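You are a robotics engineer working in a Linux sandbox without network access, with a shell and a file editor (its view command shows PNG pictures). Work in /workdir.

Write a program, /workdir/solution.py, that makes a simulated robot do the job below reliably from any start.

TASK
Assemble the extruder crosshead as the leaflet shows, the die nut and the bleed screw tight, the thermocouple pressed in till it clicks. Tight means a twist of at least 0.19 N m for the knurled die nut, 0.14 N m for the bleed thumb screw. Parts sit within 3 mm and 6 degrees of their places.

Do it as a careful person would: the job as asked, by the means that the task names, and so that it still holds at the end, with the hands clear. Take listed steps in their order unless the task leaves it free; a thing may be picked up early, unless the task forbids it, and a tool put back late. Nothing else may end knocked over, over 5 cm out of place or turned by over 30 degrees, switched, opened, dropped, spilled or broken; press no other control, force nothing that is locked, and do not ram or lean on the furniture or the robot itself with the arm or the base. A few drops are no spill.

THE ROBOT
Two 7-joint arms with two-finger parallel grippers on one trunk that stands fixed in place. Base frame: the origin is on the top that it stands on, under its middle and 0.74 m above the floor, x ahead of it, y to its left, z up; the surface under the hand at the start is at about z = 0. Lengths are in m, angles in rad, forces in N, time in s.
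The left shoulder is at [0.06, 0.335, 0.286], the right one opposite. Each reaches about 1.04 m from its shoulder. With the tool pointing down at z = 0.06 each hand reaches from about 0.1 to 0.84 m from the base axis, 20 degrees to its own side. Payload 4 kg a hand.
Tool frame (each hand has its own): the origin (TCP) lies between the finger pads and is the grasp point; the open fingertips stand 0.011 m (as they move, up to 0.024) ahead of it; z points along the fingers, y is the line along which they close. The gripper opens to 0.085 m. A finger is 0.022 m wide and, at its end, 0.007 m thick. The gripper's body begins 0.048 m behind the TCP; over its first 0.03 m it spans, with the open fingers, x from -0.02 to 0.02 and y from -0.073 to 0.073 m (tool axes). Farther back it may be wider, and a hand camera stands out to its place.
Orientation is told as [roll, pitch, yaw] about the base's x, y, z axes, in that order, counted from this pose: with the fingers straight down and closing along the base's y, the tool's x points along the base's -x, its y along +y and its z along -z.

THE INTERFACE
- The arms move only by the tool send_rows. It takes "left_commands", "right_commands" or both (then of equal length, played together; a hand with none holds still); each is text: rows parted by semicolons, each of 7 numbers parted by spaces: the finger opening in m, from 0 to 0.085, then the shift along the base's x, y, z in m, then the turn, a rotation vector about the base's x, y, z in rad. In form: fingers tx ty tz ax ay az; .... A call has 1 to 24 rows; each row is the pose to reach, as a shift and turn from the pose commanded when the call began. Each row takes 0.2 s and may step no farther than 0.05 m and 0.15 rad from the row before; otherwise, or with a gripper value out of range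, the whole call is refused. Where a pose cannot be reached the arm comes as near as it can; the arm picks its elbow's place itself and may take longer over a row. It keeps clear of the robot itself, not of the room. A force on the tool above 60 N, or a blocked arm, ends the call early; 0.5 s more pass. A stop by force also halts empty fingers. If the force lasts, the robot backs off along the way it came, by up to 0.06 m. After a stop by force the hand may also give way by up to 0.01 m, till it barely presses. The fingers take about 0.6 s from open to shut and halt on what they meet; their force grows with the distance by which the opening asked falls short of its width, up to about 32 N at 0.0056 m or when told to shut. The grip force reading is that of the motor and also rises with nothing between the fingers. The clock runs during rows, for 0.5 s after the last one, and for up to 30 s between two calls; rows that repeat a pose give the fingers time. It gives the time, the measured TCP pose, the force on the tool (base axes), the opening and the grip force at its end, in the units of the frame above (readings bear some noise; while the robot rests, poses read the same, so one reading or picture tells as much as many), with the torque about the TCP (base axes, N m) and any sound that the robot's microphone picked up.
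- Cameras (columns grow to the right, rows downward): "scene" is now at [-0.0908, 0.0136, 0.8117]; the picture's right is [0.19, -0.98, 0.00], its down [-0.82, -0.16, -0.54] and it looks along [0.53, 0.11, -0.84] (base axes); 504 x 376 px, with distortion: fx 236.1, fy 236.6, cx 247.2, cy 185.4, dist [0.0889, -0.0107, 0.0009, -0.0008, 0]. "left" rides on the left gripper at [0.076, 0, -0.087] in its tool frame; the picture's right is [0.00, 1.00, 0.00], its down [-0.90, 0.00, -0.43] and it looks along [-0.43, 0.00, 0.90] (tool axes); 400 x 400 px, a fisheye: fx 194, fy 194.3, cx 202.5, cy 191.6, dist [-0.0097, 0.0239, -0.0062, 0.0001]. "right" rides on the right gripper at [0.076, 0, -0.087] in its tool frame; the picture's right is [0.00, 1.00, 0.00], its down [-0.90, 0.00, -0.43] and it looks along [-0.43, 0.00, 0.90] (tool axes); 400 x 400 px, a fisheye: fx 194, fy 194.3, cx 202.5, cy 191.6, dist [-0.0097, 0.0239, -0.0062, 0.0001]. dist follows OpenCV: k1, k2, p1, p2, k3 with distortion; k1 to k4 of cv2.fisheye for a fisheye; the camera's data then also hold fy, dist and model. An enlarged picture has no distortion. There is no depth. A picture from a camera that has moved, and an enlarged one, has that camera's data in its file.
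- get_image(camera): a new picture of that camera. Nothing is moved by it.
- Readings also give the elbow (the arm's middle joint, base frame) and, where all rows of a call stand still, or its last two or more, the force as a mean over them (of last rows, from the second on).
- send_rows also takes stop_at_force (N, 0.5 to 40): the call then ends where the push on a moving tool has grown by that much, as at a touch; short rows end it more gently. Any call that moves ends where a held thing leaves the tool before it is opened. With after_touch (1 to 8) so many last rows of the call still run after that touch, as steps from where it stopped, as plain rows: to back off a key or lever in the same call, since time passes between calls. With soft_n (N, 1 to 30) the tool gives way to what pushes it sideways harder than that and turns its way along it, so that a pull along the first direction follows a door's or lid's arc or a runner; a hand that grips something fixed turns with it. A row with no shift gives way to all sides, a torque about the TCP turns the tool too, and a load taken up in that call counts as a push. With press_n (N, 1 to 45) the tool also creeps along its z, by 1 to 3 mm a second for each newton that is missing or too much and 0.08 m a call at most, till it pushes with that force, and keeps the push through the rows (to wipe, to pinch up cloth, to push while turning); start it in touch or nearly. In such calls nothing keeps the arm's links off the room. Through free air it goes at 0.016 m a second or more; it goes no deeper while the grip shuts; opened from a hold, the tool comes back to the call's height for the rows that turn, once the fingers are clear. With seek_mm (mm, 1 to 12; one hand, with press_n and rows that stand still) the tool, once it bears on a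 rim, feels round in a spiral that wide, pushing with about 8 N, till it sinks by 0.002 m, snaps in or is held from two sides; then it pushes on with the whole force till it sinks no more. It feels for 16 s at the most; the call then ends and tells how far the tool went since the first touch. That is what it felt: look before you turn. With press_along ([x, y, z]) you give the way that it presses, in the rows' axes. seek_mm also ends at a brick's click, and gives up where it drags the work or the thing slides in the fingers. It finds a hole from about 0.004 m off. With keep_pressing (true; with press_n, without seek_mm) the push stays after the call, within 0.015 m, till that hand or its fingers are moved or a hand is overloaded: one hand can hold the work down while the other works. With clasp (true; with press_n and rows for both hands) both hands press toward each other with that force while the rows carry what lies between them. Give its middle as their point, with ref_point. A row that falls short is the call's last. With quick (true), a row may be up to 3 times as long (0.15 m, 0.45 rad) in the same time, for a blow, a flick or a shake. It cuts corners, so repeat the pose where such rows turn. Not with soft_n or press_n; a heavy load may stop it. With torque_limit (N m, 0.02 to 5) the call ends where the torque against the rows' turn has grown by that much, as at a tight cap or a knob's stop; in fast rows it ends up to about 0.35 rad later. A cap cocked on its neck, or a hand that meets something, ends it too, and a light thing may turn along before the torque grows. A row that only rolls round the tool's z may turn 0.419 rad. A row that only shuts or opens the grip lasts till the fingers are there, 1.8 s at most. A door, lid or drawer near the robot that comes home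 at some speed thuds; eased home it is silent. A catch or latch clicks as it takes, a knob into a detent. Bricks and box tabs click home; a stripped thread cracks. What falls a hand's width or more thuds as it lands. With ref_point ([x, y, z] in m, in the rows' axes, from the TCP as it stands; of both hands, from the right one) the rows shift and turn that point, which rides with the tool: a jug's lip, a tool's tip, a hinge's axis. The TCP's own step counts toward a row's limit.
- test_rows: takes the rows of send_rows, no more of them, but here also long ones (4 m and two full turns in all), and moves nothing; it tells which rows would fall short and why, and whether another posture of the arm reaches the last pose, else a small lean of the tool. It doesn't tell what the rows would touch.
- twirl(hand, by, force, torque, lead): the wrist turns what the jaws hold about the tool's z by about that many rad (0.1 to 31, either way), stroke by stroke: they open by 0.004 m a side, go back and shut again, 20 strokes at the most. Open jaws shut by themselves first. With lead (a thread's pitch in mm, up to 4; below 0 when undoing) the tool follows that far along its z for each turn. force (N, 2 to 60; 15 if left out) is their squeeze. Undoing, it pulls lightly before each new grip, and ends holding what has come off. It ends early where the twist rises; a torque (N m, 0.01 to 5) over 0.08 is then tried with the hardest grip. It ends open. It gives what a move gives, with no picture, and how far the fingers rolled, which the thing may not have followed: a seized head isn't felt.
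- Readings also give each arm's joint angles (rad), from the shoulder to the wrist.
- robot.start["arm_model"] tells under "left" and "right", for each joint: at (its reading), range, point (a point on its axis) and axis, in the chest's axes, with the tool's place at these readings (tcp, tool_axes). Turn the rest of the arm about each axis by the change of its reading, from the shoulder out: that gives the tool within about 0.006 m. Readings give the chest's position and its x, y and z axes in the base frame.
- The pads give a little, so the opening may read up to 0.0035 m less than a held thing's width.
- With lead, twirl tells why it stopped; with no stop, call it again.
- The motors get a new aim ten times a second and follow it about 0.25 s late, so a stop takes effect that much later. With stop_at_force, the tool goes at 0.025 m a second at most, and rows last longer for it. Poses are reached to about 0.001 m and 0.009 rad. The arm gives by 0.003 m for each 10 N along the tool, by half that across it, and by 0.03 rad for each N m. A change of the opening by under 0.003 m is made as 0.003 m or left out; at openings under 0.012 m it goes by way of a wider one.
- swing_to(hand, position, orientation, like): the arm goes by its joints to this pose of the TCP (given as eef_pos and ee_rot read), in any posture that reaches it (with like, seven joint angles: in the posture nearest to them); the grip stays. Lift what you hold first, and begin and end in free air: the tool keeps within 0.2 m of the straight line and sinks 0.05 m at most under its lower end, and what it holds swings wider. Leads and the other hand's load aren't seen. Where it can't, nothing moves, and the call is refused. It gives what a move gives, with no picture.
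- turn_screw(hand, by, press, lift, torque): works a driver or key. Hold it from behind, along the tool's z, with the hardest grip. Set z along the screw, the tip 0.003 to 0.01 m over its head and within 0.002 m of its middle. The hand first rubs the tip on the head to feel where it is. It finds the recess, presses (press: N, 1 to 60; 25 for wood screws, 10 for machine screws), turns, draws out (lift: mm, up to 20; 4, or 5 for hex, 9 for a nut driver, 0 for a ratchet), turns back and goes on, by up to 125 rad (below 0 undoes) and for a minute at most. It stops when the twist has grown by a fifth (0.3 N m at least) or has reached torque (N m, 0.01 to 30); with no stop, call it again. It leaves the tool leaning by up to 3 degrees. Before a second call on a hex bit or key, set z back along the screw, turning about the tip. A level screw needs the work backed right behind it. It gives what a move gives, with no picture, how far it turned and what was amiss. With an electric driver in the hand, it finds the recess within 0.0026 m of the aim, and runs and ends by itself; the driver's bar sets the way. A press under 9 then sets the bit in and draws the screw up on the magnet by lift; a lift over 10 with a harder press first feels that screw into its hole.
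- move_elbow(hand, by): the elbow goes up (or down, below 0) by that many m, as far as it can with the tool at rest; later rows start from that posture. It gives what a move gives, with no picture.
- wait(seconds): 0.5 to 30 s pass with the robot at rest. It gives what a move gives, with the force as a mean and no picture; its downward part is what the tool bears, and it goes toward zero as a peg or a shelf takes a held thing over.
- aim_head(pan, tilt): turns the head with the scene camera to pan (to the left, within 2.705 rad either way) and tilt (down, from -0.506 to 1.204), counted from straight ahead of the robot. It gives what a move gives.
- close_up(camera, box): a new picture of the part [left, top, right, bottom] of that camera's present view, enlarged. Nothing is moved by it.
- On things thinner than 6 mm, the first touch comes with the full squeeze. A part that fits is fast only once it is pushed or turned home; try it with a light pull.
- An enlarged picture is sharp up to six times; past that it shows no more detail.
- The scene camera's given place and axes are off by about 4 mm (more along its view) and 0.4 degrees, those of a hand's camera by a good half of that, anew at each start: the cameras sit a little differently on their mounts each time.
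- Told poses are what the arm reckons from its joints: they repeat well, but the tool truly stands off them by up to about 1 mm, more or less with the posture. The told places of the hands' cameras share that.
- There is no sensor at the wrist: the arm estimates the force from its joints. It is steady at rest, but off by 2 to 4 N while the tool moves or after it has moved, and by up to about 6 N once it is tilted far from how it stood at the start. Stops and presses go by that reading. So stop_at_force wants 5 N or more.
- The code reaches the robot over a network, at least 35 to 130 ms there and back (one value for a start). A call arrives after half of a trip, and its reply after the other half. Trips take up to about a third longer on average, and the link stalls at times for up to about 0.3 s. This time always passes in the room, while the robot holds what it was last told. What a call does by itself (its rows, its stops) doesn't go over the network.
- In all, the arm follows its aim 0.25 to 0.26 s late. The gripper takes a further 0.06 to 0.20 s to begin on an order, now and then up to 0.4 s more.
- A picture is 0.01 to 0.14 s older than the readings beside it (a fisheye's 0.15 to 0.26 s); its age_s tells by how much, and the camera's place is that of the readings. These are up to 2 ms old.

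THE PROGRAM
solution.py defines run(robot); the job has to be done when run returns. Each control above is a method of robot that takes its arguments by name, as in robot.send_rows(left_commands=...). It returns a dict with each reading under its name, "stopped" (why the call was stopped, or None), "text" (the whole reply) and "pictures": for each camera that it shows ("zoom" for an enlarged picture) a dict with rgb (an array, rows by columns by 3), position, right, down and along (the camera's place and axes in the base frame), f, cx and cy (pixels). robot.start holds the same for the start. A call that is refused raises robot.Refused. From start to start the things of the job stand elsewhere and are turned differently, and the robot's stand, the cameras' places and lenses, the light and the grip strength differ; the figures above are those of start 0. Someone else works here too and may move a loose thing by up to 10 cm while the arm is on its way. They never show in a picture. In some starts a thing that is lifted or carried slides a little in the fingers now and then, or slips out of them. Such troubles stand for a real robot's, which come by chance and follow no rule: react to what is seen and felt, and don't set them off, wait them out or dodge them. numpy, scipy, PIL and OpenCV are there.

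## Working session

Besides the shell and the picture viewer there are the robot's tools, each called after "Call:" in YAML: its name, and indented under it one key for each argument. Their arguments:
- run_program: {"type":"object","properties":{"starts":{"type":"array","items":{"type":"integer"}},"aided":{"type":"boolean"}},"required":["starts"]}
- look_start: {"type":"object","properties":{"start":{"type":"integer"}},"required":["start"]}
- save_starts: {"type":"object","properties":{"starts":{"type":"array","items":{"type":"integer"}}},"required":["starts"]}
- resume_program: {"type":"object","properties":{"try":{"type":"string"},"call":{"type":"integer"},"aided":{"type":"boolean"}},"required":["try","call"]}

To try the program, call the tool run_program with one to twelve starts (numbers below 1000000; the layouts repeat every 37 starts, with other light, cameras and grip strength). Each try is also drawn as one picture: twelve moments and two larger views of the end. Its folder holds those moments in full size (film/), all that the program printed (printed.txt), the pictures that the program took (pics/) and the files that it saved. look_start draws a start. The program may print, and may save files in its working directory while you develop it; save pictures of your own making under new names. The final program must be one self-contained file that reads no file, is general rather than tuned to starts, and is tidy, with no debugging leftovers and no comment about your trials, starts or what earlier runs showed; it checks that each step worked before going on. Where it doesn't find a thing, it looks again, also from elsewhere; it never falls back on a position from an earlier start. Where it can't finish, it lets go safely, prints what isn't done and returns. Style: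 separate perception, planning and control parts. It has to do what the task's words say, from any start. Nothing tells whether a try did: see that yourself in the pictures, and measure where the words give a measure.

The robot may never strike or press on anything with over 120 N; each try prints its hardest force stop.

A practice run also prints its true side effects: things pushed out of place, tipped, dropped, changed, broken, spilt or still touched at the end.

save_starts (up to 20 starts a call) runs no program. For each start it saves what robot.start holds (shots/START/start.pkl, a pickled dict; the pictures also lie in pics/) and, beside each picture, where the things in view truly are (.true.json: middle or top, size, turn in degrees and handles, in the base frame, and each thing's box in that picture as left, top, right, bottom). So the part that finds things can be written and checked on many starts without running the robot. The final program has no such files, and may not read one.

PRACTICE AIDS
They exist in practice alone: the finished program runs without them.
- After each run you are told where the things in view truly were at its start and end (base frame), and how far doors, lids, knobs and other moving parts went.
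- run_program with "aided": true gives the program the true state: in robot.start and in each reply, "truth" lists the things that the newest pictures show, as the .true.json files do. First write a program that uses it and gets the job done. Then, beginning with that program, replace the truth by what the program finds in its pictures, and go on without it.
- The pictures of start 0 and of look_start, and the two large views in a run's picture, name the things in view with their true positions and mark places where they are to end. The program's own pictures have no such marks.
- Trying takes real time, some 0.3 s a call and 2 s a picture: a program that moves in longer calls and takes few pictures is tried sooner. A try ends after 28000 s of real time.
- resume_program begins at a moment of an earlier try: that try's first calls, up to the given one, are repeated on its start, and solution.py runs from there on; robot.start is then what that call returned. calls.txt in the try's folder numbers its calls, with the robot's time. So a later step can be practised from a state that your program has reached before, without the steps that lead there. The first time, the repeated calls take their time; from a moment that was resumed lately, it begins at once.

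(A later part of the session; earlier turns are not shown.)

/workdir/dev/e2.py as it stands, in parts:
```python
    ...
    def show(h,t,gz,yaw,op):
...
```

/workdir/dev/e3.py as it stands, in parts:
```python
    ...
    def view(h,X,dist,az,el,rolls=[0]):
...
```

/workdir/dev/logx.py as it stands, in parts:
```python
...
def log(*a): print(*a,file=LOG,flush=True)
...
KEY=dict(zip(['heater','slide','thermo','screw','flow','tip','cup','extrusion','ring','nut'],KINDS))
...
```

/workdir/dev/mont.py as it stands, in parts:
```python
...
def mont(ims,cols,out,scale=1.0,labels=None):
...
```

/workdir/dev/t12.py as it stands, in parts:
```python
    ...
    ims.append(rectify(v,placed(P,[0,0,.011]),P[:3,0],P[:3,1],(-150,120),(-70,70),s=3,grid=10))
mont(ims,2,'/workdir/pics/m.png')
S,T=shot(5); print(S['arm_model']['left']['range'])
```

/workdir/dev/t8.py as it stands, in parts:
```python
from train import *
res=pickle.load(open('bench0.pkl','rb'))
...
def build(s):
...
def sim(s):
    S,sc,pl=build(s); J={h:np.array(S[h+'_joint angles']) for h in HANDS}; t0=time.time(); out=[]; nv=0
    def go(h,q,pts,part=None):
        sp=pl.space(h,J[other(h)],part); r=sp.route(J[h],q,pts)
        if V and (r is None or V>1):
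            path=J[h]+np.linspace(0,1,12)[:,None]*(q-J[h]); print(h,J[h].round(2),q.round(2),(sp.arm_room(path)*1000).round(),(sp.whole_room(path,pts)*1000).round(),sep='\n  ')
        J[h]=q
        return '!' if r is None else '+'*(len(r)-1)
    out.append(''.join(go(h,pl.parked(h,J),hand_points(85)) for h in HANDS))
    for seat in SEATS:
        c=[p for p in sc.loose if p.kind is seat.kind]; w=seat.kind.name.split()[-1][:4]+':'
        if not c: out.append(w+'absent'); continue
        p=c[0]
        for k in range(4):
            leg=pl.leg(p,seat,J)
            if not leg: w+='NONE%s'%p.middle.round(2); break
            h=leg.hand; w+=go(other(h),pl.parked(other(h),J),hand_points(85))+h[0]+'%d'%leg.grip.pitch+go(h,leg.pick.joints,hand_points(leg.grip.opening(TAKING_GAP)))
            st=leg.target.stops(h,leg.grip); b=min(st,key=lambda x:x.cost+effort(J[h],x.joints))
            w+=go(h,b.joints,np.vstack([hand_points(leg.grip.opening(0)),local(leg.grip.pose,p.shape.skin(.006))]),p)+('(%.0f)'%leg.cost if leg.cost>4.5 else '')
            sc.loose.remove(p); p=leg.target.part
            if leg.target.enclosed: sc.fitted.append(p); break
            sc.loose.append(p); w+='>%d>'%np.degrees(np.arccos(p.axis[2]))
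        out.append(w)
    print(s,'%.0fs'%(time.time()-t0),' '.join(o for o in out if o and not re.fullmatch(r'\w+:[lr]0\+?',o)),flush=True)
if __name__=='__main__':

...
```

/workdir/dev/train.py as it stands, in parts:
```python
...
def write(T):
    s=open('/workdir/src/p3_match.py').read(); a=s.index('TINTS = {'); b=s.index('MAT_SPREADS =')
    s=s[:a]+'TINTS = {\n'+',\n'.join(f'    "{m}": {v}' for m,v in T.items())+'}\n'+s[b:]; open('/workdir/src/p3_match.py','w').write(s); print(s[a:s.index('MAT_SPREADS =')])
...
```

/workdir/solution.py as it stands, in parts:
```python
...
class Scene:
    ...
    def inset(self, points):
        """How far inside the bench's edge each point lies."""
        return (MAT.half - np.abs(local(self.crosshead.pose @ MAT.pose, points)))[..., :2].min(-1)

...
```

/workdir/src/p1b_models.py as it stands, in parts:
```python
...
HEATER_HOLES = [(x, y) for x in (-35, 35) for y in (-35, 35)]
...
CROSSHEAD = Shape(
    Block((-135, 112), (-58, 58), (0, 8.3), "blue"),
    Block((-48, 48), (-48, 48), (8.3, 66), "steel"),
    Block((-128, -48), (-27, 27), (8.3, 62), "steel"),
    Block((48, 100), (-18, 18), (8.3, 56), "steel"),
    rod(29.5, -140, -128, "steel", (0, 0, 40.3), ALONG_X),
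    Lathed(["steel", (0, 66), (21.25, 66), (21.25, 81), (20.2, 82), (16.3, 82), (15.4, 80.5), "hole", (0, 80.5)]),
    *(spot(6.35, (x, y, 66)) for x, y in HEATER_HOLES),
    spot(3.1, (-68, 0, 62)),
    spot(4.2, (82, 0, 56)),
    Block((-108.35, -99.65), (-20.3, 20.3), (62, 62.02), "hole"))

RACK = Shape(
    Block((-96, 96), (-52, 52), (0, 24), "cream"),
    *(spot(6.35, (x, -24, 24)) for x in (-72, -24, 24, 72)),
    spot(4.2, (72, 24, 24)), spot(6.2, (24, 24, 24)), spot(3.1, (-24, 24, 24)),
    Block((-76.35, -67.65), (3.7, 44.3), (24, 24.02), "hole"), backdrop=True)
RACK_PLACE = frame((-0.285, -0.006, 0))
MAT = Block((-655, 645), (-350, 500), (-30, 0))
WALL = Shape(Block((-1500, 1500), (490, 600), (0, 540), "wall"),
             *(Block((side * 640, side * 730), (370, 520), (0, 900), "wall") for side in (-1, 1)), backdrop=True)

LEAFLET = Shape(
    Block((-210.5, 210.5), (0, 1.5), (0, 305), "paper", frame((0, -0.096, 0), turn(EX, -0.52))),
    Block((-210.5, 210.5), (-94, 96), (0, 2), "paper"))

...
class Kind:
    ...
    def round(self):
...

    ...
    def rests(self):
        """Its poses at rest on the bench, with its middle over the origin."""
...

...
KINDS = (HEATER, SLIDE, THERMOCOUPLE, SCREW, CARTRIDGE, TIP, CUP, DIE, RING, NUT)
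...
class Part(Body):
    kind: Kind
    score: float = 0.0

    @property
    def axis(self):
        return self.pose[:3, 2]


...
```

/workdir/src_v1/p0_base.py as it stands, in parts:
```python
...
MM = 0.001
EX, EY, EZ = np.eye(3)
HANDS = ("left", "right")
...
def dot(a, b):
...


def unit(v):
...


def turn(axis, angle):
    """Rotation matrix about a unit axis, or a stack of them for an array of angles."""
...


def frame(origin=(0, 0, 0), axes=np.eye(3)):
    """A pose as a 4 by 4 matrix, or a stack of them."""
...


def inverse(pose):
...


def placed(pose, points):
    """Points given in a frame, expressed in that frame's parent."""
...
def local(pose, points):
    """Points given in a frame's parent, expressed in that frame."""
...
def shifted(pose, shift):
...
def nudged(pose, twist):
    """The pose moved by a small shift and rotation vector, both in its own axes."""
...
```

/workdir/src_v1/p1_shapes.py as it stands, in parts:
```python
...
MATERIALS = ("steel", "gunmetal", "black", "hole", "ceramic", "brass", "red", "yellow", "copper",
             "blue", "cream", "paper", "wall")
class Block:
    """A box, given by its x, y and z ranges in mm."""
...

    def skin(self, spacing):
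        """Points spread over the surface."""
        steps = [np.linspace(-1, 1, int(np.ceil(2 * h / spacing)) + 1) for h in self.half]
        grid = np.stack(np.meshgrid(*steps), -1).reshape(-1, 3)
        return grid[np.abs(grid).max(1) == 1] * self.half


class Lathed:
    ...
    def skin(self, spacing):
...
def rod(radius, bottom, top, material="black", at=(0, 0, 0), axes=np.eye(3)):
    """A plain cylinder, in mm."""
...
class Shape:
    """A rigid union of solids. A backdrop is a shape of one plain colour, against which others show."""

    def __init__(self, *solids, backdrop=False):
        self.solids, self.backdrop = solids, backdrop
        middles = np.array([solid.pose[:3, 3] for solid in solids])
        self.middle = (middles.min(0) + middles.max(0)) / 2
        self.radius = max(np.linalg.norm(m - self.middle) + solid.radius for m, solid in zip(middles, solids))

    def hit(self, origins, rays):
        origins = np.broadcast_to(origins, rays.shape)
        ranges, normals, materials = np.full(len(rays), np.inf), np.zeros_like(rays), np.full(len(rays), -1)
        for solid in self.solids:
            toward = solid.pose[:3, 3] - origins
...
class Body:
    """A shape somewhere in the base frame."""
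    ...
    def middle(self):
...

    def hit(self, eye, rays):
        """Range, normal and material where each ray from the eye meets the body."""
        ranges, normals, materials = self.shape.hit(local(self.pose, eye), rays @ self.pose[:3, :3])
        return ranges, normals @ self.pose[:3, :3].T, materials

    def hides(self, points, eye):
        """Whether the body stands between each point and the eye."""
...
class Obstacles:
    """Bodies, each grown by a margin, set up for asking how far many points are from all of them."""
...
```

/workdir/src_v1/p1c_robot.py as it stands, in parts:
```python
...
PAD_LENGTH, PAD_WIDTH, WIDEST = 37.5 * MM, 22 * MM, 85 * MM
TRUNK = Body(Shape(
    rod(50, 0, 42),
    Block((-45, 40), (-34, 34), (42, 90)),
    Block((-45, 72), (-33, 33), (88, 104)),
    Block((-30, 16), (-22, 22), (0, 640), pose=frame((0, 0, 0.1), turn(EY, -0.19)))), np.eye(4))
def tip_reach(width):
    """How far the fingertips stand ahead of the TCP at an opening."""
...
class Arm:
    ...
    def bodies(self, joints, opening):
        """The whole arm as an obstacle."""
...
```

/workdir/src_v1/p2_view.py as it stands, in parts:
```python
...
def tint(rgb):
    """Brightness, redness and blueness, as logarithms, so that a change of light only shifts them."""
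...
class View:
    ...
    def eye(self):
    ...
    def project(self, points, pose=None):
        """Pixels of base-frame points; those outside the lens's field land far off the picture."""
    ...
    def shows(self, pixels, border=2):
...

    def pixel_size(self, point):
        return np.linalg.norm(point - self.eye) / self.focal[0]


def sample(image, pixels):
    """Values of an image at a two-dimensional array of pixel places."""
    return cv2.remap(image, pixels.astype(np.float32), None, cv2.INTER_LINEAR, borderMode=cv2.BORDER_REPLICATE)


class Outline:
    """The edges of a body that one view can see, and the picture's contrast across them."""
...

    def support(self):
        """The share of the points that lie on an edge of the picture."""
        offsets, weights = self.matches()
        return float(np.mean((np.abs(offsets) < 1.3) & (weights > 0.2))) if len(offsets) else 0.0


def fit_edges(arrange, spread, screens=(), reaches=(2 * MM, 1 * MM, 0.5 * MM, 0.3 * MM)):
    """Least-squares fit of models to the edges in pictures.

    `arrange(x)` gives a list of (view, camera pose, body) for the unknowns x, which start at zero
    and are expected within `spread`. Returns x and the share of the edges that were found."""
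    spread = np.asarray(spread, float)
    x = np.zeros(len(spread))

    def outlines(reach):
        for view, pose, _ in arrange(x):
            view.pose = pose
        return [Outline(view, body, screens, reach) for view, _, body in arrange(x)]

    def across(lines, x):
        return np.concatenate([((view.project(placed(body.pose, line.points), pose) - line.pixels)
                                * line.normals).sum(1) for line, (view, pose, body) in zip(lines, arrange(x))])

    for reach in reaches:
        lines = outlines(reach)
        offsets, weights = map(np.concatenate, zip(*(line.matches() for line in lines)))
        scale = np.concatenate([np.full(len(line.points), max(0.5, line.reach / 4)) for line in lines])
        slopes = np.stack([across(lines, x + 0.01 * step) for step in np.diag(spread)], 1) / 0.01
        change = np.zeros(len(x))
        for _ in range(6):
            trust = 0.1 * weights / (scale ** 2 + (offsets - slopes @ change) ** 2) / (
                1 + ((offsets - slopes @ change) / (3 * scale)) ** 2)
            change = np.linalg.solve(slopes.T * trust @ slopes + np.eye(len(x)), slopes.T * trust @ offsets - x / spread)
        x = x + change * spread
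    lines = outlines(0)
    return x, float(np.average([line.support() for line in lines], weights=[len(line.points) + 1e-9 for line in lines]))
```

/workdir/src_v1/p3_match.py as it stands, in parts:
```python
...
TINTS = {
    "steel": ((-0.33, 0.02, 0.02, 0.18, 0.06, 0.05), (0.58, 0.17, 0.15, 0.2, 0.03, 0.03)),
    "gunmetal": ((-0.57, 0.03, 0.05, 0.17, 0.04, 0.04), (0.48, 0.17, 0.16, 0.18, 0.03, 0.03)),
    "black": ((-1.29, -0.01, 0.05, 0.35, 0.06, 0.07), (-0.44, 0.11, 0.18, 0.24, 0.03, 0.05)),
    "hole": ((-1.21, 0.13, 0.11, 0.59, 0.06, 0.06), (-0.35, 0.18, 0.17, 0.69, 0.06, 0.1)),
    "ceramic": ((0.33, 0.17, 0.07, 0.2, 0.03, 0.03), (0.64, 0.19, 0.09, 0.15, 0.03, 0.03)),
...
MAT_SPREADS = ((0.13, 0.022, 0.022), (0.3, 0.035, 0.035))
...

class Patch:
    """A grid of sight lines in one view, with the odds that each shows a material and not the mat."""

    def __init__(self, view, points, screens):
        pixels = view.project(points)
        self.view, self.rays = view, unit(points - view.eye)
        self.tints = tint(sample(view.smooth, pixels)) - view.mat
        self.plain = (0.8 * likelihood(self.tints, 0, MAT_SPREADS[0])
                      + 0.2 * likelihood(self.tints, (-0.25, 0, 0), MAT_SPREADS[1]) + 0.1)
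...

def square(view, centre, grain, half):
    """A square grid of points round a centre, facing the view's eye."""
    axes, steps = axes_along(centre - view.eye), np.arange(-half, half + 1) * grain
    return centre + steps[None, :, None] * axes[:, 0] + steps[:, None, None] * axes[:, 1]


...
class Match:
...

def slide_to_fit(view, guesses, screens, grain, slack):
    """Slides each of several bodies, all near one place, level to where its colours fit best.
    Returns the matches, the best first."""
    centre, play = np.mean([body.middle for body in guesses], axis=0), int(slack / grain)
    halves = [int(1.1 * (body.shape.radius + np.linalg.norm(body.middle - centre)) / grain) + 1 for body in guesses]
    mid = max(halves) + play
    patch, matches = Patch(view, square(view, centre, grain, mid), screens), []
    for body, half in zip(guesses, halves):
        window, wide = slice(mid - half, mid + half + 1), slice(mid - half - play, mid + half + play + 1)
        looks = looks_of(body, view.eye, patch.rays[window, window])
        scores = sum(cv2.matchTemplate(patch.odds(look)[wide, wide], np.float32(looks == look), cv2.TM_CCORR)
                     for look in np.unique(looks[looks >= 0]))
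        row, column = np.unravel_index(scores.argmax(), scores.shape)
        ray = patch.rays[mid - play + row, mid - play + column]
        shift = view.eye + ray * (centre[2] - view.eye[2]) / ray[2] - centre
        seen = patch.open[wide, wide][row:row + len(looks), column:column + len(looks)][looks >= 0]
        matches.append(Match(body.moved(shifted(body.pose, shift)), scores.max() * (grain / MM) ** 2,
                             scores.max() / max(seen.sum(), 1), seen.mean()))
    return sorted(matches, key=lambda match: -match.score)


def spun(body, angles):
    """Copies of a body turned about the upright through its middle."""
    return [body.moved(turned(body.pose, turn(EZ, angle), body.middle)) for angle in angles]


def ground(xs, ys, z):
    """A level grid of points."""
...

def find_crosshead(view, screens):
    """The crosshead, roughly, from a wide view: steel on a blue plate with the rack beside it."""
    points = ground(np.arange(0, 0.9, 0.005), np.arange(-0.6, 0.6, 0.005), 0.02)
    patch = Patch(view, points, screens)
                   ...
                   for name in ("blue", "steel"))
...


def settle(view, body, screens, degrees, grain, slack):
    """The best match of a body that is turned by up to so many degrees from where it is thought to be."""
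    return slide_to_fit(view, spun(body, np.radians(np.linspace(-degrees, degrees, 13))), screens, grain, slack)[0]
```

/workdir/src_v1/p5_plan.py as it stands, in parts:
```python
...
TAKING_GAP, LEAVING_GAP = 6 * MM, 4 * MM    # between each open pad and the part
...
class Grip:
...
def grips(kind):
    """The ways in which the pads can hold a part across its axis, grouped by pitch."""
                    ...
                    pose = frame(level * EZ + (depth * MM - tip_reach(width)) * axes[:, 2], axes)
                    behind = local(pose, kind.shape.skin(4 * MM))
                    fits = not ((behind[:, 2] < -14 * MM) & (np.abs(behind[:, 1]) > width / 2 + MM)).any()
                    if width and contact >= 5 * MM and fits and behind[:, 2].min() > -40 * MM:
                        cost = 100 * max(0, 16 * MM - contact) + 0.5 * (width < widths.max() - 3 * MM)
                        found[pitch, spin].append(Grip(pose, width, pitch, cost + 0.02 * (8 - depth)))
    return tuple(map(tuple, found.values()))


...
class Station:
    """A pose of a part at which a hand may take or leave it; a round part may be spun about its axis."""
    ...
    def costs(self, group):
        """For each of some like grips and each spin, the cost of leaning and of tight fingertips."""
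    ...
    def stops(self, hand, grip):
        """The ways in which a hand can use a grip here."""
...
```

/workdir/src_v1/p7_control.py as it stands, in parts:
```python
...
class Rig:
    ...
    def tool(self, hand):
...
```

```bash
cd /workdir; python3 - <<'E'
s=open('src/p1_shapes.py').read()
s=s.replace('''    """A rigid union of solids. A backdrop is a shape of one plain colour, against which others show."""

    def __init__(self, *solids, backdrop=False):
        self.solids, self.backdrop = solids, backdrop
''','''    """A rigid union of solids. Nothing can be made out against one that is printed all over."""

    def __init__(self, *solids, printed=False):
        self.solids, self.printed = solids, printed
''')
s=s.replace('''    def hit(self, eye, rays):
        """Range, normal and material where each ray from the eye meets the body."""''','''    def skin(self, spacing):
        return placed(self.pose, self.shape.skin(spacing))

    def hit(self, eye, rays):
        """Range, normal and material where each ray from the eye meets the body."""''')
open('src/p1_shapes.py','w').write(s)
s=open('src/p1b_models.py').read()
s=s.replace('''"hole"), backdrop=True)''','''"hole"))''').replace(''' for side in (-1, 1)), backdrop=True)''',''' for side in (-1, 1)))''')
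s=s.replace('''(0, 2), "paper"))''','''(0, 2), "paper"), printed=True)''')
s=s.replace('''    *(spot(6.35, (x, y, 66)) for x, y in HEATER_HOLES),''','''    *(rod(5.5, 8.3, 14.5, "steel", (x, y, 0)) for x in (-120, 97) for y in (-45, 45)),
    *(spot(6.35, (x, y, 66)) for x, y in HEATER_HOLES),''')
s=s.replace('''    kind: Kind
    score: float = 0.0
''','''    kind: Kind
    grain: float = np.inf   # the pixel size of the picture in which it was found
    quality: float = 0.0    # how well it matched there
''')
open('src/p1b_models.py','w').write(s)

s=open('src/p2_view.py').read()
s=s.replace('''    def pixel_size(self, point):
        return np.linalg.norm(point - self.eye) / self.focal[0]
''','''    def pixel_size(self, point):
        return np.linalg.norm(point - self.eye) / self.focal[0]

    def rays(self, step):
        """A grid of sight lines over an enlarged picture, so many pixels apart."""
        pixels = np.stack(np.meshgrid(*(np.arange(2, size - 2, step) for size in self.size)), -1)
        return unit(np.dstack([(pixels - self.centre) / self.focal, np.ones(pixels.shape[:2])]) @ self.pose[:3, :3].T)
''')
s=s.replace('''    def support(self):''','''    def agreement(self, poses, blur):
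        """For each of many nearby poses of the body, how well its edges lie on those of the picture."""
        colours = np.sqrt(self.view.smooth + 8)
        gx, gy = (cv2.Sobel(colours, cv2.CV_32F, dx, 1 - dx) / 8 for dx in (1, 0))
        slopes = np.dstack([dot(gx, gx), 2 * dot(gx, gy), dot(gy, gy)])
        slopes = cv2.GaussianBlur(slopes / (slopes[..., :1] + slopes[..., 2:] + 0.3 ** 2), (0, 0), blur / self.grain)
        few = slice(None, None, len(self.points) // 300 + 1)
        nx, ny = self.normals[few].T
        found = sample(slopes, self.view.project(placed(poses, self.points[few])))
        return dot(found, np.c_[nx * nx, nx * ny, ny * ny]).mean(1)

    def support(self):''')
a=s.index('def fit_edges'); b=s.index('    def outlines(reach)')
s=s[:a]+'''def fit_edges(arrange, spread, screens=(), reaches=(2, 1.5, 1, 0.5, 0.3), start=0.0):
    """Least-squares fit of models to the edges in pictures, within `reaches` (mm) that narrow.

    `arrange(x)` gives a list of (view, camera pose, body) for the unknowns x, which are expected
    within `spread` of zero. Returns x and the share of the edges that were found."""
    spread = np.asarray(spread, float)
    x = np.zeros(len(spread)) + start

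'''+s[b:]
s=s.replace("        lines = outlines(reach)\n","        lines = outlines(reach * MM)\n")
s=s.replace('''            change = np.linalg.solve(slopes.T * trust @ slopes + np.eye(len(x)), slopes.T * trust @ offsets - x / spread)
''','''            weighed = slopes.T * trust
            change = np.linalg.solve(weighed @ slopes + np.eye(len(x)), weighed @ offsets - x / spread)
''')
s=s.replace('''    lines = outlines(0)
    return x, float(np.average([line.support() for line in lines], weights=[len(line.points) + 1e-9 for line in lines]))

''','''    found = np.concatenate([line.found() for line in outlines(0)])
    return x, found.sum() / max(len(found), 12)


def fit_body(view, body, screens, spread, reaches=(2, 1.5, 1, 0.5, 0.3), about=None):
    """A body moved onto its edges in one view, and the share of them that was found. The spread is
    that of its shift along and turn about the axes of `about`: by default upright at its middle."""
    about = frame(body.middle) if about is None else about

    def arrange(x):
        return [(view, view.pose, body.moved(nudged(about, x) @ inverse(about) @ body.pose))]

    x, support = fit_edges(arrange, spread, screens, reaches)
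    return arrange(x)[0][2], support
''')
s=s.replace('''    def support(self):
        """The share of the points that lie on an edge of the picture."""
        offsets, weights = self.matches()
        return float(np.mean((np.abs(offsets) < 1.3) & (weights > 0.2))) if len(offsets) else 0.0
''','''    def found(self):
        """Whether each point lies on an edge of the picture."""
        offsets, weights = self.matches()
        return (np.abs(offsets) < max(1.3, 0.3 * MM / self.grain)) & (weights > 0.2)
''')
open('src/p2_view.py','w').write(s)

s=open('src/p3_match.py').read()
a=s.index('class Patch:'); b=s.index('def square(')
s=s[:a]+'''def widened(mask, cells=1):
    return cv2.dilate(np.uint8(mask), np.ones((2 * cells + 1, 2 * cells + 1))) > 0


class Patch:
    """A grid of sight lines toward points, with the odds that each shows a material and not what is
    known to be there: the mat or one of the screens."""

    def __init__(self, view, points, screens):
        pixels, ranges = view.project(points), np.linalg.norm(points - view.eye, axis=2)
        self.view, self.rays, self.known = view, unit(points - view.eye), {}
        self.tints = tint(sample(view.smooth, pixels)) - view.mat
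        self.plain = (0.8 * likelihood(self.tints, 0, MAT_SPREADS[0])
                      + 0.2 * likelihood(self.tints, (-0.25, 0, 0), MAT_SPREADS[1]) + 0.1)
        self.open, self.backed = view.shows(pixels), np.zeros(ranges.shape, bool)
        for body in (*view.robot, *screens):
            depths, looks = looks_of(body, view.eye, self.rays)
            if body.shape.printed or body in view.robot:
                self.open &= ~widened(looks >= 0, 2)
                continue
            self.open &= depths > ranges - 15 * MM
            for material in np.unique(looks[looks >= 0] // 2):
                near = widened(looks // 2 == material)
                self.plain[near] += self.likelihood(2 * material, near) + self.likelihood(2 * material + 1, near)
                self.backed |= near

    def likelihood(self, look, where=Ellipsis):
        numbers = TINTS[MATERIALS[look // 2]][look % 2]
        return likelihood(self.tints[where], numbers[:3], numbers[3:])

    def odds(self, look):
        """Log odds for one look; a screen may hide what is sought, so it speaks less against it."""
        if look not in self.known:
            ratio = np.clip(self.likelihood(look) / self.plain, np.where(self.backed, 0.3, 0.08), 12)
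            self.known[look] = np.float32(np.log(ratio) * self.open)
        return self.known[look]


def looks_of(body, eye, rays):
    """The range at which each of a grid of sight lines meets the body, and what it shows there: twice
    the material's number, plus one where the surface mirrors what is above; below zero for a miss."""
    flat, toward = rays.reshape(-1, 3), body.middle - eye
    ranges, looks = np.full(len(flat), np.inf), np.full(len(flat), -1)
    near = np.flatnonzero(toward @ toward - (flat @ toward) ** 2 < body.shape.radius ** 2)
    if len(near):
        ranges[near], normals, materials = body.hit(eye, flat[near])
        looks[near] = 2 * materials + (flat[near, 2] > 2 * dot(flat[near], normals) * normals[:, 2])
    return ranges.reshape(rays.shape[:2]), looks.reshape(rays.shape[:2])


'''+s[b:]
a=s.index('def slide_to_fit('); b=s.index('def spun(')
s=s[:a]+'''def slide_to_fit(view, guesses, screens, grain, slack):
    """Slides each of several bodies, all near one sight line, level to where its colours fit best.
    Returns the matches, the best first."""
    centre, play = np.mean([body.middle for body in guesses], axis=0), int(slack / grain)
    distance, sight = np.linalg.norm(centre - view.eye), unit(centre - view.eye)
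    towards = [body.middle - view.eye for body in guesses]
    halves = [int((1.05 * body.shape.radius + np.linalg.norm(np.cross(toward, sight))) * distance / (toward @ sight)
                  / grain) + 1 for body, toward in zip(guesses, towards)]
    mid = max(halves) + play
    points = square(view, centre, grain, mid)
    patch, matches = Patch(view, points, screens), []
    for body, toward, half in zip(guesses, towards, halves):
        window, wide = slice(mid - half, mid + half + 1), slice(mid - half - play, mid + half + play + 1)
        looks = looks_of(body, view.eye, patch.rays[window, window])[1]
        scores = sum(cv2.matchTemplate(patch.odds(look)[wide, wide], np.float32(looks == look), cv2.TM_CCORR)
                     for look in np.unique(looks[looks >= 0]))
        row, column = np.unravel_index(scores.argmax(), scores.shape)
        ray = toward + (points[mid - play + row, mid - play + column] - centre) * (toward @ sight) / distance
        seen = patch.open[wide, wide][row:row + len(looks), column:column + len(looks)][looks >= 0]
        matches.append(Match(body.moved(shifted(body.pose, ray * toward[2] / ray[2] - toward)),
                             scores.max() * (grain / MM) ** 2, scores.max() / max(seen.sum(), 1), seen.mean()))
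    return sorted(matches, key=lambda match: -match.score)


'''+s[b:]
a=s.index('def find_crosshead(')
s=s[:a]+'''def settle(view, body, screens, degrees, grain, slack):
    """The best match of a body that is turned by up to so many degrees from where it is thought to be."""
    angles = np.radians(np.linspace(-degrees, degrees, 9 if degrees else 1))
    return slide_to_fit(view, spun(body, angles), screens, grain, slack)[0]


def find_crosshead(view):
    """The crosshead, roughly, from a wide view: steel on a blue plate with the rack beside it."""
    points = ground(np.arange(0, 0.9, 0.005), np.arange(-0.6, 0.6, 0.005), 0.02)
    patch = Patch(view, points, [])
    blue, steel = (cv2.blur(np.maximum(patch.odds(2 * MATERIALS.index(name) + 1), 0), (31, 31))
                   for name in ("blue", "steel"))
    promise, best = np.minimum(blue, steel), (0, None)
    for _ in range(3):
        seed = points[np.unravel_index(promise.argmax(), promise.shape)] * (1, 1, 0)
        promise[np.linalg.norm(points - seed, axis=2) < 0.18] = 0
        guesses = spun(Body(CROSSHEAD, frame(seed)), np.radians(range(0, 360, 12)))
        for match in slide_to_fit(view, guesses, [], 6 * MM, 0.1)[:4]:
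            rack = settle(view, Body(RACK, match.body.pose @ RACK_PLACE), [], 0, 6 * MM, 0.04)
            if match.quality > 0.4 and match.score + max(rack.score, 0) > best[0]:
                best = match.score + max(rack.score, 0), match.body
    return best[1] and settle(view, best[1], [], 10, 3 * MM, 0.03).body


def find_leaflet(view, near, screens):
    """The match of the leaflet, which stands within a hand's breadth or two of a given pose."""
    rough = settle(view, Body(LEAFLET, near), screens, 28, 10 * MM, 0.2).body
    return settle(view, settle(view, rough, screens, 7, 6 * MM, 0.03).body, screens, 2, 4 * MM, 0.012)


def hypotheses(eye, ray):
    """Every kind of part in every rest on the bench, with its middle on a sight line."""
    for kind in KINDS:
        for rest in kind.rests():
            part = Part(kind.shape, rest, kind)
            part = part.moved(shifted(rest, eye + ray * (part.middle[2] - eye[2]) / ray[2] - part.middle))
            upright = abs(part.axis[2]) > 0.99
            yield from spun(part, np.radians(range(0, (1 if kind.round else 180) if upright else 360, 30)))


def refined(view, part, screens, degrees=16, slack=5 * MM):
    """The best match of a part near where it is thought to be, as finely as the view allows."""
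    grain = max(view.pixel_size(part.middle), part.shape.radius / 30)
    return settle(view, part, screens, 0 if part.kind.round and abs(part.axis[2]) > 0.99 else degrees, grain, slack)


def identify(view, ray, screens):
    """The matches of the parts that best explain what lies on a sight line, the best first."""
    best = {}
    for match in slide_to_fit(view, list(hypotheses(view.eye, ray)), screens, 2 * MM, 0.03):
        best.setdefault((match.body.kind, round(match.body.axis[2], 2)), match)
    matches = [match for match in best.values() if match.score > 30]
    return sorted((refined(view, match.body, screens) for match in matches[:6] if match.score > matches[0].score / 2),
                  key=lambda match: -match.score)
'''
open('src/p3_match.py','w').write(s)
E
cat > src/p4_scene.py <<'E'


# ======================================================================================
# Perception: the scene as it is known
# ======================================================================================

def calibrate(crosshead, views):
    """The crosshead's pose and the mounts of the hands' cameras, from lists of views of it by hand."""
    settled = [settle(view, crosshead, [], 4, 2.5 * MM, 0.03).body.pose for taken in views.values() for view in taken]
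    pose = frame(np.median(settled, axis=0)[:3, 3], Rotation.from_matrix(np.array(settled)[:, :3, :3]).mean().as_matrix())

    def unpack(x):
        mounts = {hand: nudged(np.eye(4), twist) for hand, twist in zip(views, x[3:].reshape(-1, 6))}
        return crosshead.moved(nudged(pose, np.r_[x[:2], 0, 0, 0, x[2]])), mounts

    def arrange(x):
        body, mounts = unpack(x)
        return [(view, view.told @ mounts[hand], body) for hand in views for view in views[hand]]

    spread = [5 * MM, 5 * MM, 0.03] + ([2 * MM] * 3 + [0.004] * 3) * len(views)
    x, support = fit_edges(arrange, spread, reaches=(5, 4, 3, 2, 1, 0.5))
    return (*unpack(x), support)


def head_mount(view, bodies):
    """The mount of the head's camera, from one view of the crosshead and the rack."""
    shift = settle(view, bodies[0], [], 0, 2 * MM, 0.03).body.middle - bodies[0].middle
    x, _ = fit_edges(lambda x: [(view, nudged(view.told, x), body) for body in bodies], [4 * MM] * 3 + [0.007] * 3,
                     reaches=(4, 3, 2, 1), start=np.r_[-shift @ view.told[:3, :3], 0, 0, 0])
    return nudged(np.eye(4), x)


class Scene:
    """The bench with all that has been found on it, and the cells of it that were seen."""

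    def __init__(self, crosshead):
        self.crosshead, self.leaflet, self.loose, self.fitted = crosshead, None, [], []
        self.cells = ground(np.arange(-0.61, 0.62, 0.02), np.arange(-0.32, 0.47, 0.02), 0).reshape(-1, 3)
        self.seen = np.zeros(len(self.cells), bool)

    @property
    def rack(self):
        return Body(RACK, self.crosshead.pose @ RACK_PLACE)

    @property
    def wall(self):
        return Body(WALL, self.crosshead.pose)

    def fixed(self):
        return [self.crosshead, self.rack, *self.fitted]

    def things(self, without=None):
        return [*self.fixed(), *(part for part in self.loose if part is not without)]

    def bulky(self):
        return [self.wall, self.leaflet or Body(LEAFLET_ZONE, self.crosshead.pose)]

    def screens(self, without=None):
        return [*self.things(without), *self.bulky()]

    def places(self):
        return placed(self.crosshead.pose, self.cells)

    def inset(self, points):
        """How far inside the bench's edge each point lies."""
        return (MAT.half - np.abs(local(self.crosshead.pose @ MAT.pose, points)))[..., :2].min(-1)

    def sunk(self, part, bodies=None):
        """How deep a part reaches into some bodies, by default the fixed ones."""
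        return -Obstacles(bodies or self.fixed()).distance(part.skin(4 * MM), 0.01).min()

    def found(self, kind):
        return [part for part in self.loose if part.kind is kind]

    def missing(self):
        """The kinds of which fewer are known than the job has."""
        return [kind for kind in KINDS if sum(part.kind is kind for part in self.loose + self.fitted) < kind.count]

    def exchange(self, old, new):
        self.loose = [new if part is old else part for part in self.loose]
        return new

    def update(self, view):
        """Checks the known parts against an enlarged picture, and adds those that it newly shows."""
        for part in [part for part in self.loose if view.shows(view.project(part.middle))]:
            match = refined(view, part, self.screens(part), 0, 8 * MM)
            finer = match.in_sight > 0.8 and view.pixel_size(part.middle) < 0.7 * part.grain
            if finer or (match.in_sight > 0.7 and match.quality < min(0.25, part.quality / 3)):
                self.loose.remove(part)
        self.add_parts(view)
        self.note_seen(view)

    def add_parts(self, view):
        """Looks for a part in each blob that nothing known explains."""
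        sight = view.pose[:3, 2]
        rays = view.rays(max(1.0, 1.5 * MM / view.pixel_size(view.eye - sight * view.eye[2] / min(sight[2], -0.3))))
        points = view.eye - rays * view.eye[2] / np.minimum(rays[..., 2:], -0.05)
        patch = Patch(view, view.eye + 0.4 * (points - view.eye), self.screens())
        strange = (patch.plain < 2) & patch.open & (self.inset(points) > 0.02)
        for _ in range(30):
            depth = cv2.distanceTransform(np.pad(np.uint8(strange), 1), cv2.DIST_L2, 3)[1:-1, 1:-1]
            seed = np.unravel_index(depth.argmax(), depth.shape)
            if depth[seed] < 2.5:
                return
            part = self.part_on(view, rays[seed])
            explained = part and widened(looks_of(part, view.eye, rays)[1] >= 0, 2)
            if part:
                self.loose.append(part)
            if not (part and (explained & strange).any()):
                blobs = cv2.connectedComponents(np.uint8(strange))[1]
                explained = (blobs == blobs[seed]) & (np.linalg.norm(points - points[seed], axis=2) < 0.05)
            strange &= ~explained

    def part_on(self, view, ray):
        """The part that lies on a sight line, if there is one."""
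        for match in identify(view, ray, self.screens())[:2]:
            if self.sunk(match.body) > 4 * MM:
                match = refined(view, self.raised(match.body, view.eye), self.screens())
            clash = self.loose and self.sunk(match.body, self.loose) > 3 * MM
            if match.quality > 0.35 and match.score > 100 and match.in_sight > 0.6 and not clash:
                return replace(match.body, grain=view.pixel_size(match.body.middle), quality=match.quality)
        return None

    def raised(self, part, eye):
        """A part brought toward the eye until it lies on the fixed things and not in them."""
        for step in np.arange(0, 0.16, 3 * MM):
            moved = part.moved(shifted(part.pose, step * unit(eye - part.middle)))
            if self.sunk(moved) < MM:
                break
        return moved

    def note_seen(self, view):
        """Marks the cells on which a part would have stood clear in this view."""
        places = self.places()
        spots = places[:, None] + np.array([(0, 0, 0), (0, 0, 0.03), (0, 0, 0.065)])
        cells = np.flatnonzero(view.shows(view.project(spots), 12).all(1) & ~self.seen)
        for body in (*view.robot, *self.bulky(), self.crosshead):
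            for level in range(3):
                spot = spots[cells, level]
                behind = body.hides(view.eye + 1.1 * (spot - view.eye) if body.shape.printed else spot, view.eye)
                cells = cells[~behind]
        self.seen[cells] = True

    def measure(self, view, part):
        """A loose part fitted to its edges in a close view, and the share of them that was found."""
        others = self.things(part)
        if part.skin(4 * MM)[:, 2].min() < 2 * MM and self.sunk(part, others) < -2 * MM:
            sway = 0.003 if abs(part.axis[2]) > 0.99 else 0.03
            return fit_body(view, part, others, (3 * MM, 3 * MM, 0.5 * MM, sway, sway, 0.1))
        return fit_body(view, part, [], (8 * MM,) * 3 + (0.25,) * 3, (3, 3, 2, 2, 1.5, 1, 1, 0.5, 0.3))


def measure_held(view, part, tool, screens):
    """A held part fitted to its edges; it may have slid or swivelled between the pads."""
    about = frame(tool[:3, 3] + (tip_reach(0.02) - 10 * MM) * tool[:3, 2], tool[:3, :3])
    x, z, swivel = (grid.ravel() for grid in np.meshgrid(
        np.arange(-8, 8.1, 1) * MM, np.arange(-8, 14.1, 1) * MM, np.radians(np.arange(-18, 18.1, 3))))
    poses = about @ frame(np.c_[x, 0 * x, z], turn(EY, swivel)) @ inverse(about) @ part.pose
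    slid = part.moved(poses[Outline(view, part, screens, 0).agreement(poses, 0.6 * MM).argmax()])
    spread = (1.5 * MM, 0.7 * MM, 1.5 * MM, 0.008, 0.04, 0.008)
    kept, moved = (fit_body(view, guess, screens, spread, about=about) for guess in (part, slid))
    return moved if moved[1] > kept[1] + 0.05 else kept


def measure_crosshead(view, crosshead, screens):
    """The crosshead as it appears from one posture of the arm, whose readings are a little off."""
    return fit_body(view, crosshead, screens, (MM, MM, 0.7 * MM, 0.002, 0.002, 0.003), (2, 1, 0.5))[0]


def measure_seated(view, part, screens, highest):
    """A part fitted to its edges anywhere between its seat and some height over it."""
    poses = shifted(part.pose, np.arange(0, highest, 0.7 * MM)[:, None] * EZ)
    risen = part.moved(poses[Outline(view, part, screens, 0).agreement(poses, 0.6 * MM).argmax()])
    spread = (0.4 * MM, 0.4 * MM, 2 * MM, 0.015, 0.015, 0.01)
    home, high = (fit_body(view, guess, screens, spread, (1.5, 1, 0.5, 0.3), guess.pose) for guess in (part, risen))
    return high if high[1] > home[1] + 0.05 else home
E
python3 - <<'E'
s=open('/workdir/src/p1b_models.py').read()
s=s.replace('''printed=True)
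''','''printed=True)
# Until the leaflet is found, the arms keep out of the whole space before the wall where it may stand.
LEAFLET_ZONE = Shape(Block((-380, 380), (110, 490), (0, 270), "paper"), printed=True)
''')
open('/workdir/src/p1b_models.py','w').write(s)
E
```

```text
(no output)
```

```bash
cd /workdir; python3 - <<'E'
s=open('src/p4_scene.py').read()
s=s.replace("patch = Patch(view, view.eye + 0.4 * (points - view.eye), self.screens())","patch = Patch(view, view.eye + 0.02 * rays, self.screens())")
open('src/p4_scene.py','w').write(s)
s=open('src/p5_plan.py').read()
s=s.replace('''                    behind = local(pose, kind.shape.skin(4 * MM))
                    fits = not ((behind[:, 2] < -14 * MM) & (np.abs(behind[:, 1]) > width / 2 + MM)).any()
                    if width and contact >= 5 * MM and fits and behind[:, 2].min() > -40 * MM:
                        cost = 100 * max(0, 16 * MM - contact) + 0.5 * (width < widths.max() - 3 * MM)
                        found[pitch, spin].append(Grip(pose, width, pitch, cost + 0.02 * (8 - depth)))
''','''                    skin = local(pose, kind.shape.skin(4 * MM))
                    inside = tip_reach(width) - skin[:, 2]
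                    among_links = (inside > PAD_LENGTH) & (np.abs(skin[:, 1]) > min(width / 2 + MM, 10 * MM))
                    if width and contact >= 5 * MM and not among_links.any() and inside.max() < 55 * MM:
                        cost = (100 * max(0, 16 * MM - contact) + 0.5 * (width < widths.max() - 3 * MM)
                                + 0.02 * (8 - depth) + 8 * max(0, inside.max() - 22 * MM))
                        found[pitch, spin].append(Grip(pose, width, pitch, cost))
''')
open('src/p5_plan.py','w').write(s)
E
cd dev; export OMP_NUM_THREADS=1 OPENBLAS_NUM_THREADS=1; sed -i 's/^from train import \*/from train import */' t8.py; (python3 t8.py 4 7 13 14 11 12 > /tmp/a.txt &  python3 t8.py 28 29 33 34 8 19 35 36 > /tmp/b.txt; wait); cat /tmp/a.txt /tmp/b.txt
```

```text
Traceback (most recent call last):
  File "/workdir/dev/t8.py", line 34, in <module>
    for s in map(int,sys.argv[1:]): sim(s)
                                    ~~~^^^
  File "/workdir/dev/t8.py", line 22, in sim
    leg=pl.leg(p,seat,J)
  File "/workdir/src/p6_planner.py", line 52, in leg
    source = Station(part, spaces, TAKING_GAP, enclosed=self.scene.racked(part))
                                                        ^^^^^^^^^^^^^^^^^
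AttributeError: 'Scene' object has no attribute 'racked'. Did you mean: 'rack'?
Traceback (most recent call last):
  File "/workdir/dev/t8.py", line 34, in <module>
    for s in map(int,sys.argv[1:]): sim(s)
                                    ~~~^^^
  File "/workdir/dev/t8.py", line 22, in sim
    leg=pl.leg(p,seat,J)
  File "/workdir/src/p6_planner.py", line 52, in leg
    source = Station(part, spaces, TAKING_GAP, enclosed=self.scene.racked(part))
                                                        ^^^^^^^^^^^^^^^^^
AttributeError: 'Scene' object has no attribute 'racked'. Did you mean: 'rack'?
```

```bash
cd /workdir; sed -i 's/enclosed=self.scene.racked(part))/enclosed=self.scene.sunk(part) > 2 * MM)/' src/p6_planner.py; cd dev; export OMP_NUM_THREADS=1 OPENBLAS_NUM_THREADS=1; (python3 t8.py 4 7 13 14 11 12 > /tmp/a.txt &  python3 t8.py 28 29 33 34 8 19 35 36 > /tmp/b.txt; wait); cat /tmp/a.txt /tmp/b.txt
cat > t14.py <<'E'
from t8 import *
def plot(sc,pl,c,name,half=.13,k=1500):
    n=int(2*half*k); im=np.full((n,n,3),(120,160,120),np.uint8)
    pts=ground(c[0]+half-np.arange(n)/k,c[1]+half-np.arange(n)/k,0).transpose(1,0,2).reshape(-1,3); H=np.zeros(n*n)
    for b in [*sc.things(),*sc.bulky(),TRUNK,*(a.column for a in pl.arms.values())]:
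        r,_,m=b.shape.hit(local(b.pose,pts+EZ),np.tile(-EZ@b.pose[:3,:3],(n*n,1))); z=1-r; up=z>H; H[up]=z[up]
    H=H.reshape(n,n); col=cv2.applyColorMap(np.uint8(np.clip(H/.2,0,1)**.6*255),cv2.COLORMAP_TURBO); im[H>0]=col[H>0]; cv2.putText(im,name,(3,14),0,.5,(0,0,0),1); cv2.drawMarker(im,(n//2,n//2),(255,255,255),0,8); return im
if __name__=='__main__':
    ims=[]
    for a in sys.argv[1:]:
        s,key=a.split(':'); S,sc,pl=build(int(s)); J={h:np.array(S[h+'_joint angles']) for h in HANDS}
        for p in sc.found(KEY[key]):
            spaces=pl.spaces(J,p); st=Station(p,spaces,TAKING_GAP); ok=[g[0].pitch for g in grips(p.kind) if np.isfinite(st.costs(g).min()) and any(st.stops(h,g[st.costs(g).min(1).argmin()]) for h in HANDS)]
            if len(sc.found(KEY[key]))==1 or 0 not in ok: ims.append(plot(sc,pl,p.middle,a+str(p.middle[:2].round(2)))); print(a,p.middle,ok)
    mont(ims,5,'/workdir/pics/m.png')
E
python3 t14.py 11:slide 11:screw 12:heater 12:screw 13:heater 14:thermo 29:thermo 28:heater 28:tip 33:tip 34:heater
```

```text
11:slide [0.306 0.191 0.037] []
11:screw [0.31   0.261  0.0155] [-45, 45]
12:heater [ 0.133  -0.012   0.0331] []
12:heater [0.118 0.232 0.033] []
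12:screw [ 0.085  -0.018   0.0155] []
13:heater [0.932 0.059 0.033] []
14:thermo [ 0.326  -0.036   0.0083] []
29:thermo [0.205  0.1    0.0083] []
28:heater [0.136 0.266 0.033] []
28:tip [0.135  0.221  0.0201] []
33:tip [0.453  0.404  0.0201] []
34:heater [0.45  0.321 0.033] []Traceback (most recent call last):
  File "/workdir/dev/t8.py", line 34, in <module>
    for s in map(int,sys.argv[1:]): sim(s)
                                    ~~~^^^
  File "/workdir/dev/t8.py", line 22, in sim
    leg=pl.leg(p,seat,J)
  File "/workdir/src/p6_planner.py", line 53, in leg
    return first_leg(source, self.seat_station(seat, spaces), rests, joints, seat.twist > 0)
  File "/workdir/src/p5_plan.py", line 269, in first_leg
    return next((found[1] for found in (plan(source, legs) for legs in (1, 2, 3)) if found), None)
  File "/workdir/src/p5_plan.py", line 269, in <genexpr>
    return next((found[1] for found in (plan(source, legs) for legs in (1, 2, 3)) if found), None)
                                       ^^^^^^^^^^^^^^^^^^^^^^^^^^^^^^^^^^^^^^^^^^
  File "/workdir/src/p5_plan.py", line 269, in <genexpr>
    return next((found[1] for found in (plan(source, legs) for legs in (1, 2, 3)) if found), None)
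                                        ~~~~^^^^^^^^^^^^^^
  File "/workdir/src/p5_plan.py", line 260, in plan
    for rest in rests():
                ~~~~~^^
  File "/workdir/src/p6_planner.py", line 48, in rests
    poses = [frame(spot, turn(EZ, yaw)) @ rest for spot in self.free_spots(part) for rest in kind.steady_rests()
                                                           ~~~~~~~~~~~~~~~^^^^^^
  File "/workdir/src/p6_planner.py", line 30, in free_spots
    spots = self.scene.seen_places()
            ^^^^^^^^^^^^^^^^^^^^^^
AttributeError: 'Scene' object has no attribute 'seen_places'
Traceback (most recent call last):
  File "/workdir/dev/t8.py", line 34, in <module>
    for s in map(int,sys.argv[1:]): sim(s)
                                    ~~~^^^
  File "/workdir/dev/t8.py", line 22, in sim
    leg=pl.leg(p,seat,J)
  File "/workdir/src/p6_planner.py", line 53, in leg
    return first_leg(source, self.seat_station(seat, spaces), rests, joints, seat.twist > 0)
  File "/workdir/src/p5_plan.py", line 269, in first_leg
    return next((found[1] for found in (plan(source, legs) for legs in (1, 2, 3)) if found), None)
  File "/workdir/src/p5_plan.py", line 269, in <genexpr>
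    return next((found[1] for found in (plan(source, legs) for legs in (1, 2, 3)) if found), None)
                                       ^^^^^^^^^^^^^^^^^^^^^^^^^^^^^^^^^^^^^^^^^^
  File "/workdir/src/p5_plan.py", line 269, in <genexpr>
    return next((found[1] for found in (plan(source, legs) for legs in (1, 2, 3)) if found), None)
                                        ~~~~^^^^^^^^^^^^^^
  File "/workdir/src/p5_plan.py", line 260, in plan
    for rest in rests():
                ~~~~~^^
  File "/workdir/src/p6_planner.py", line 48, in rests
    poses = [frame(spot, turn(EZ, yaw)) @ rest for spot in self.free_spots(part) for rest in kind.steady_rests()
                                                           ~~~~~~~~~~~~~~~^^^^^^
  File "/workdir/src/p6_planner.py", line 30, in free_spots
    spots = self.scene.seen_places()
            ^^^^^^^^^^^^^^^^^^^^^^
AttributeError: 'Scene' object has no attribute 'seen_places'
```

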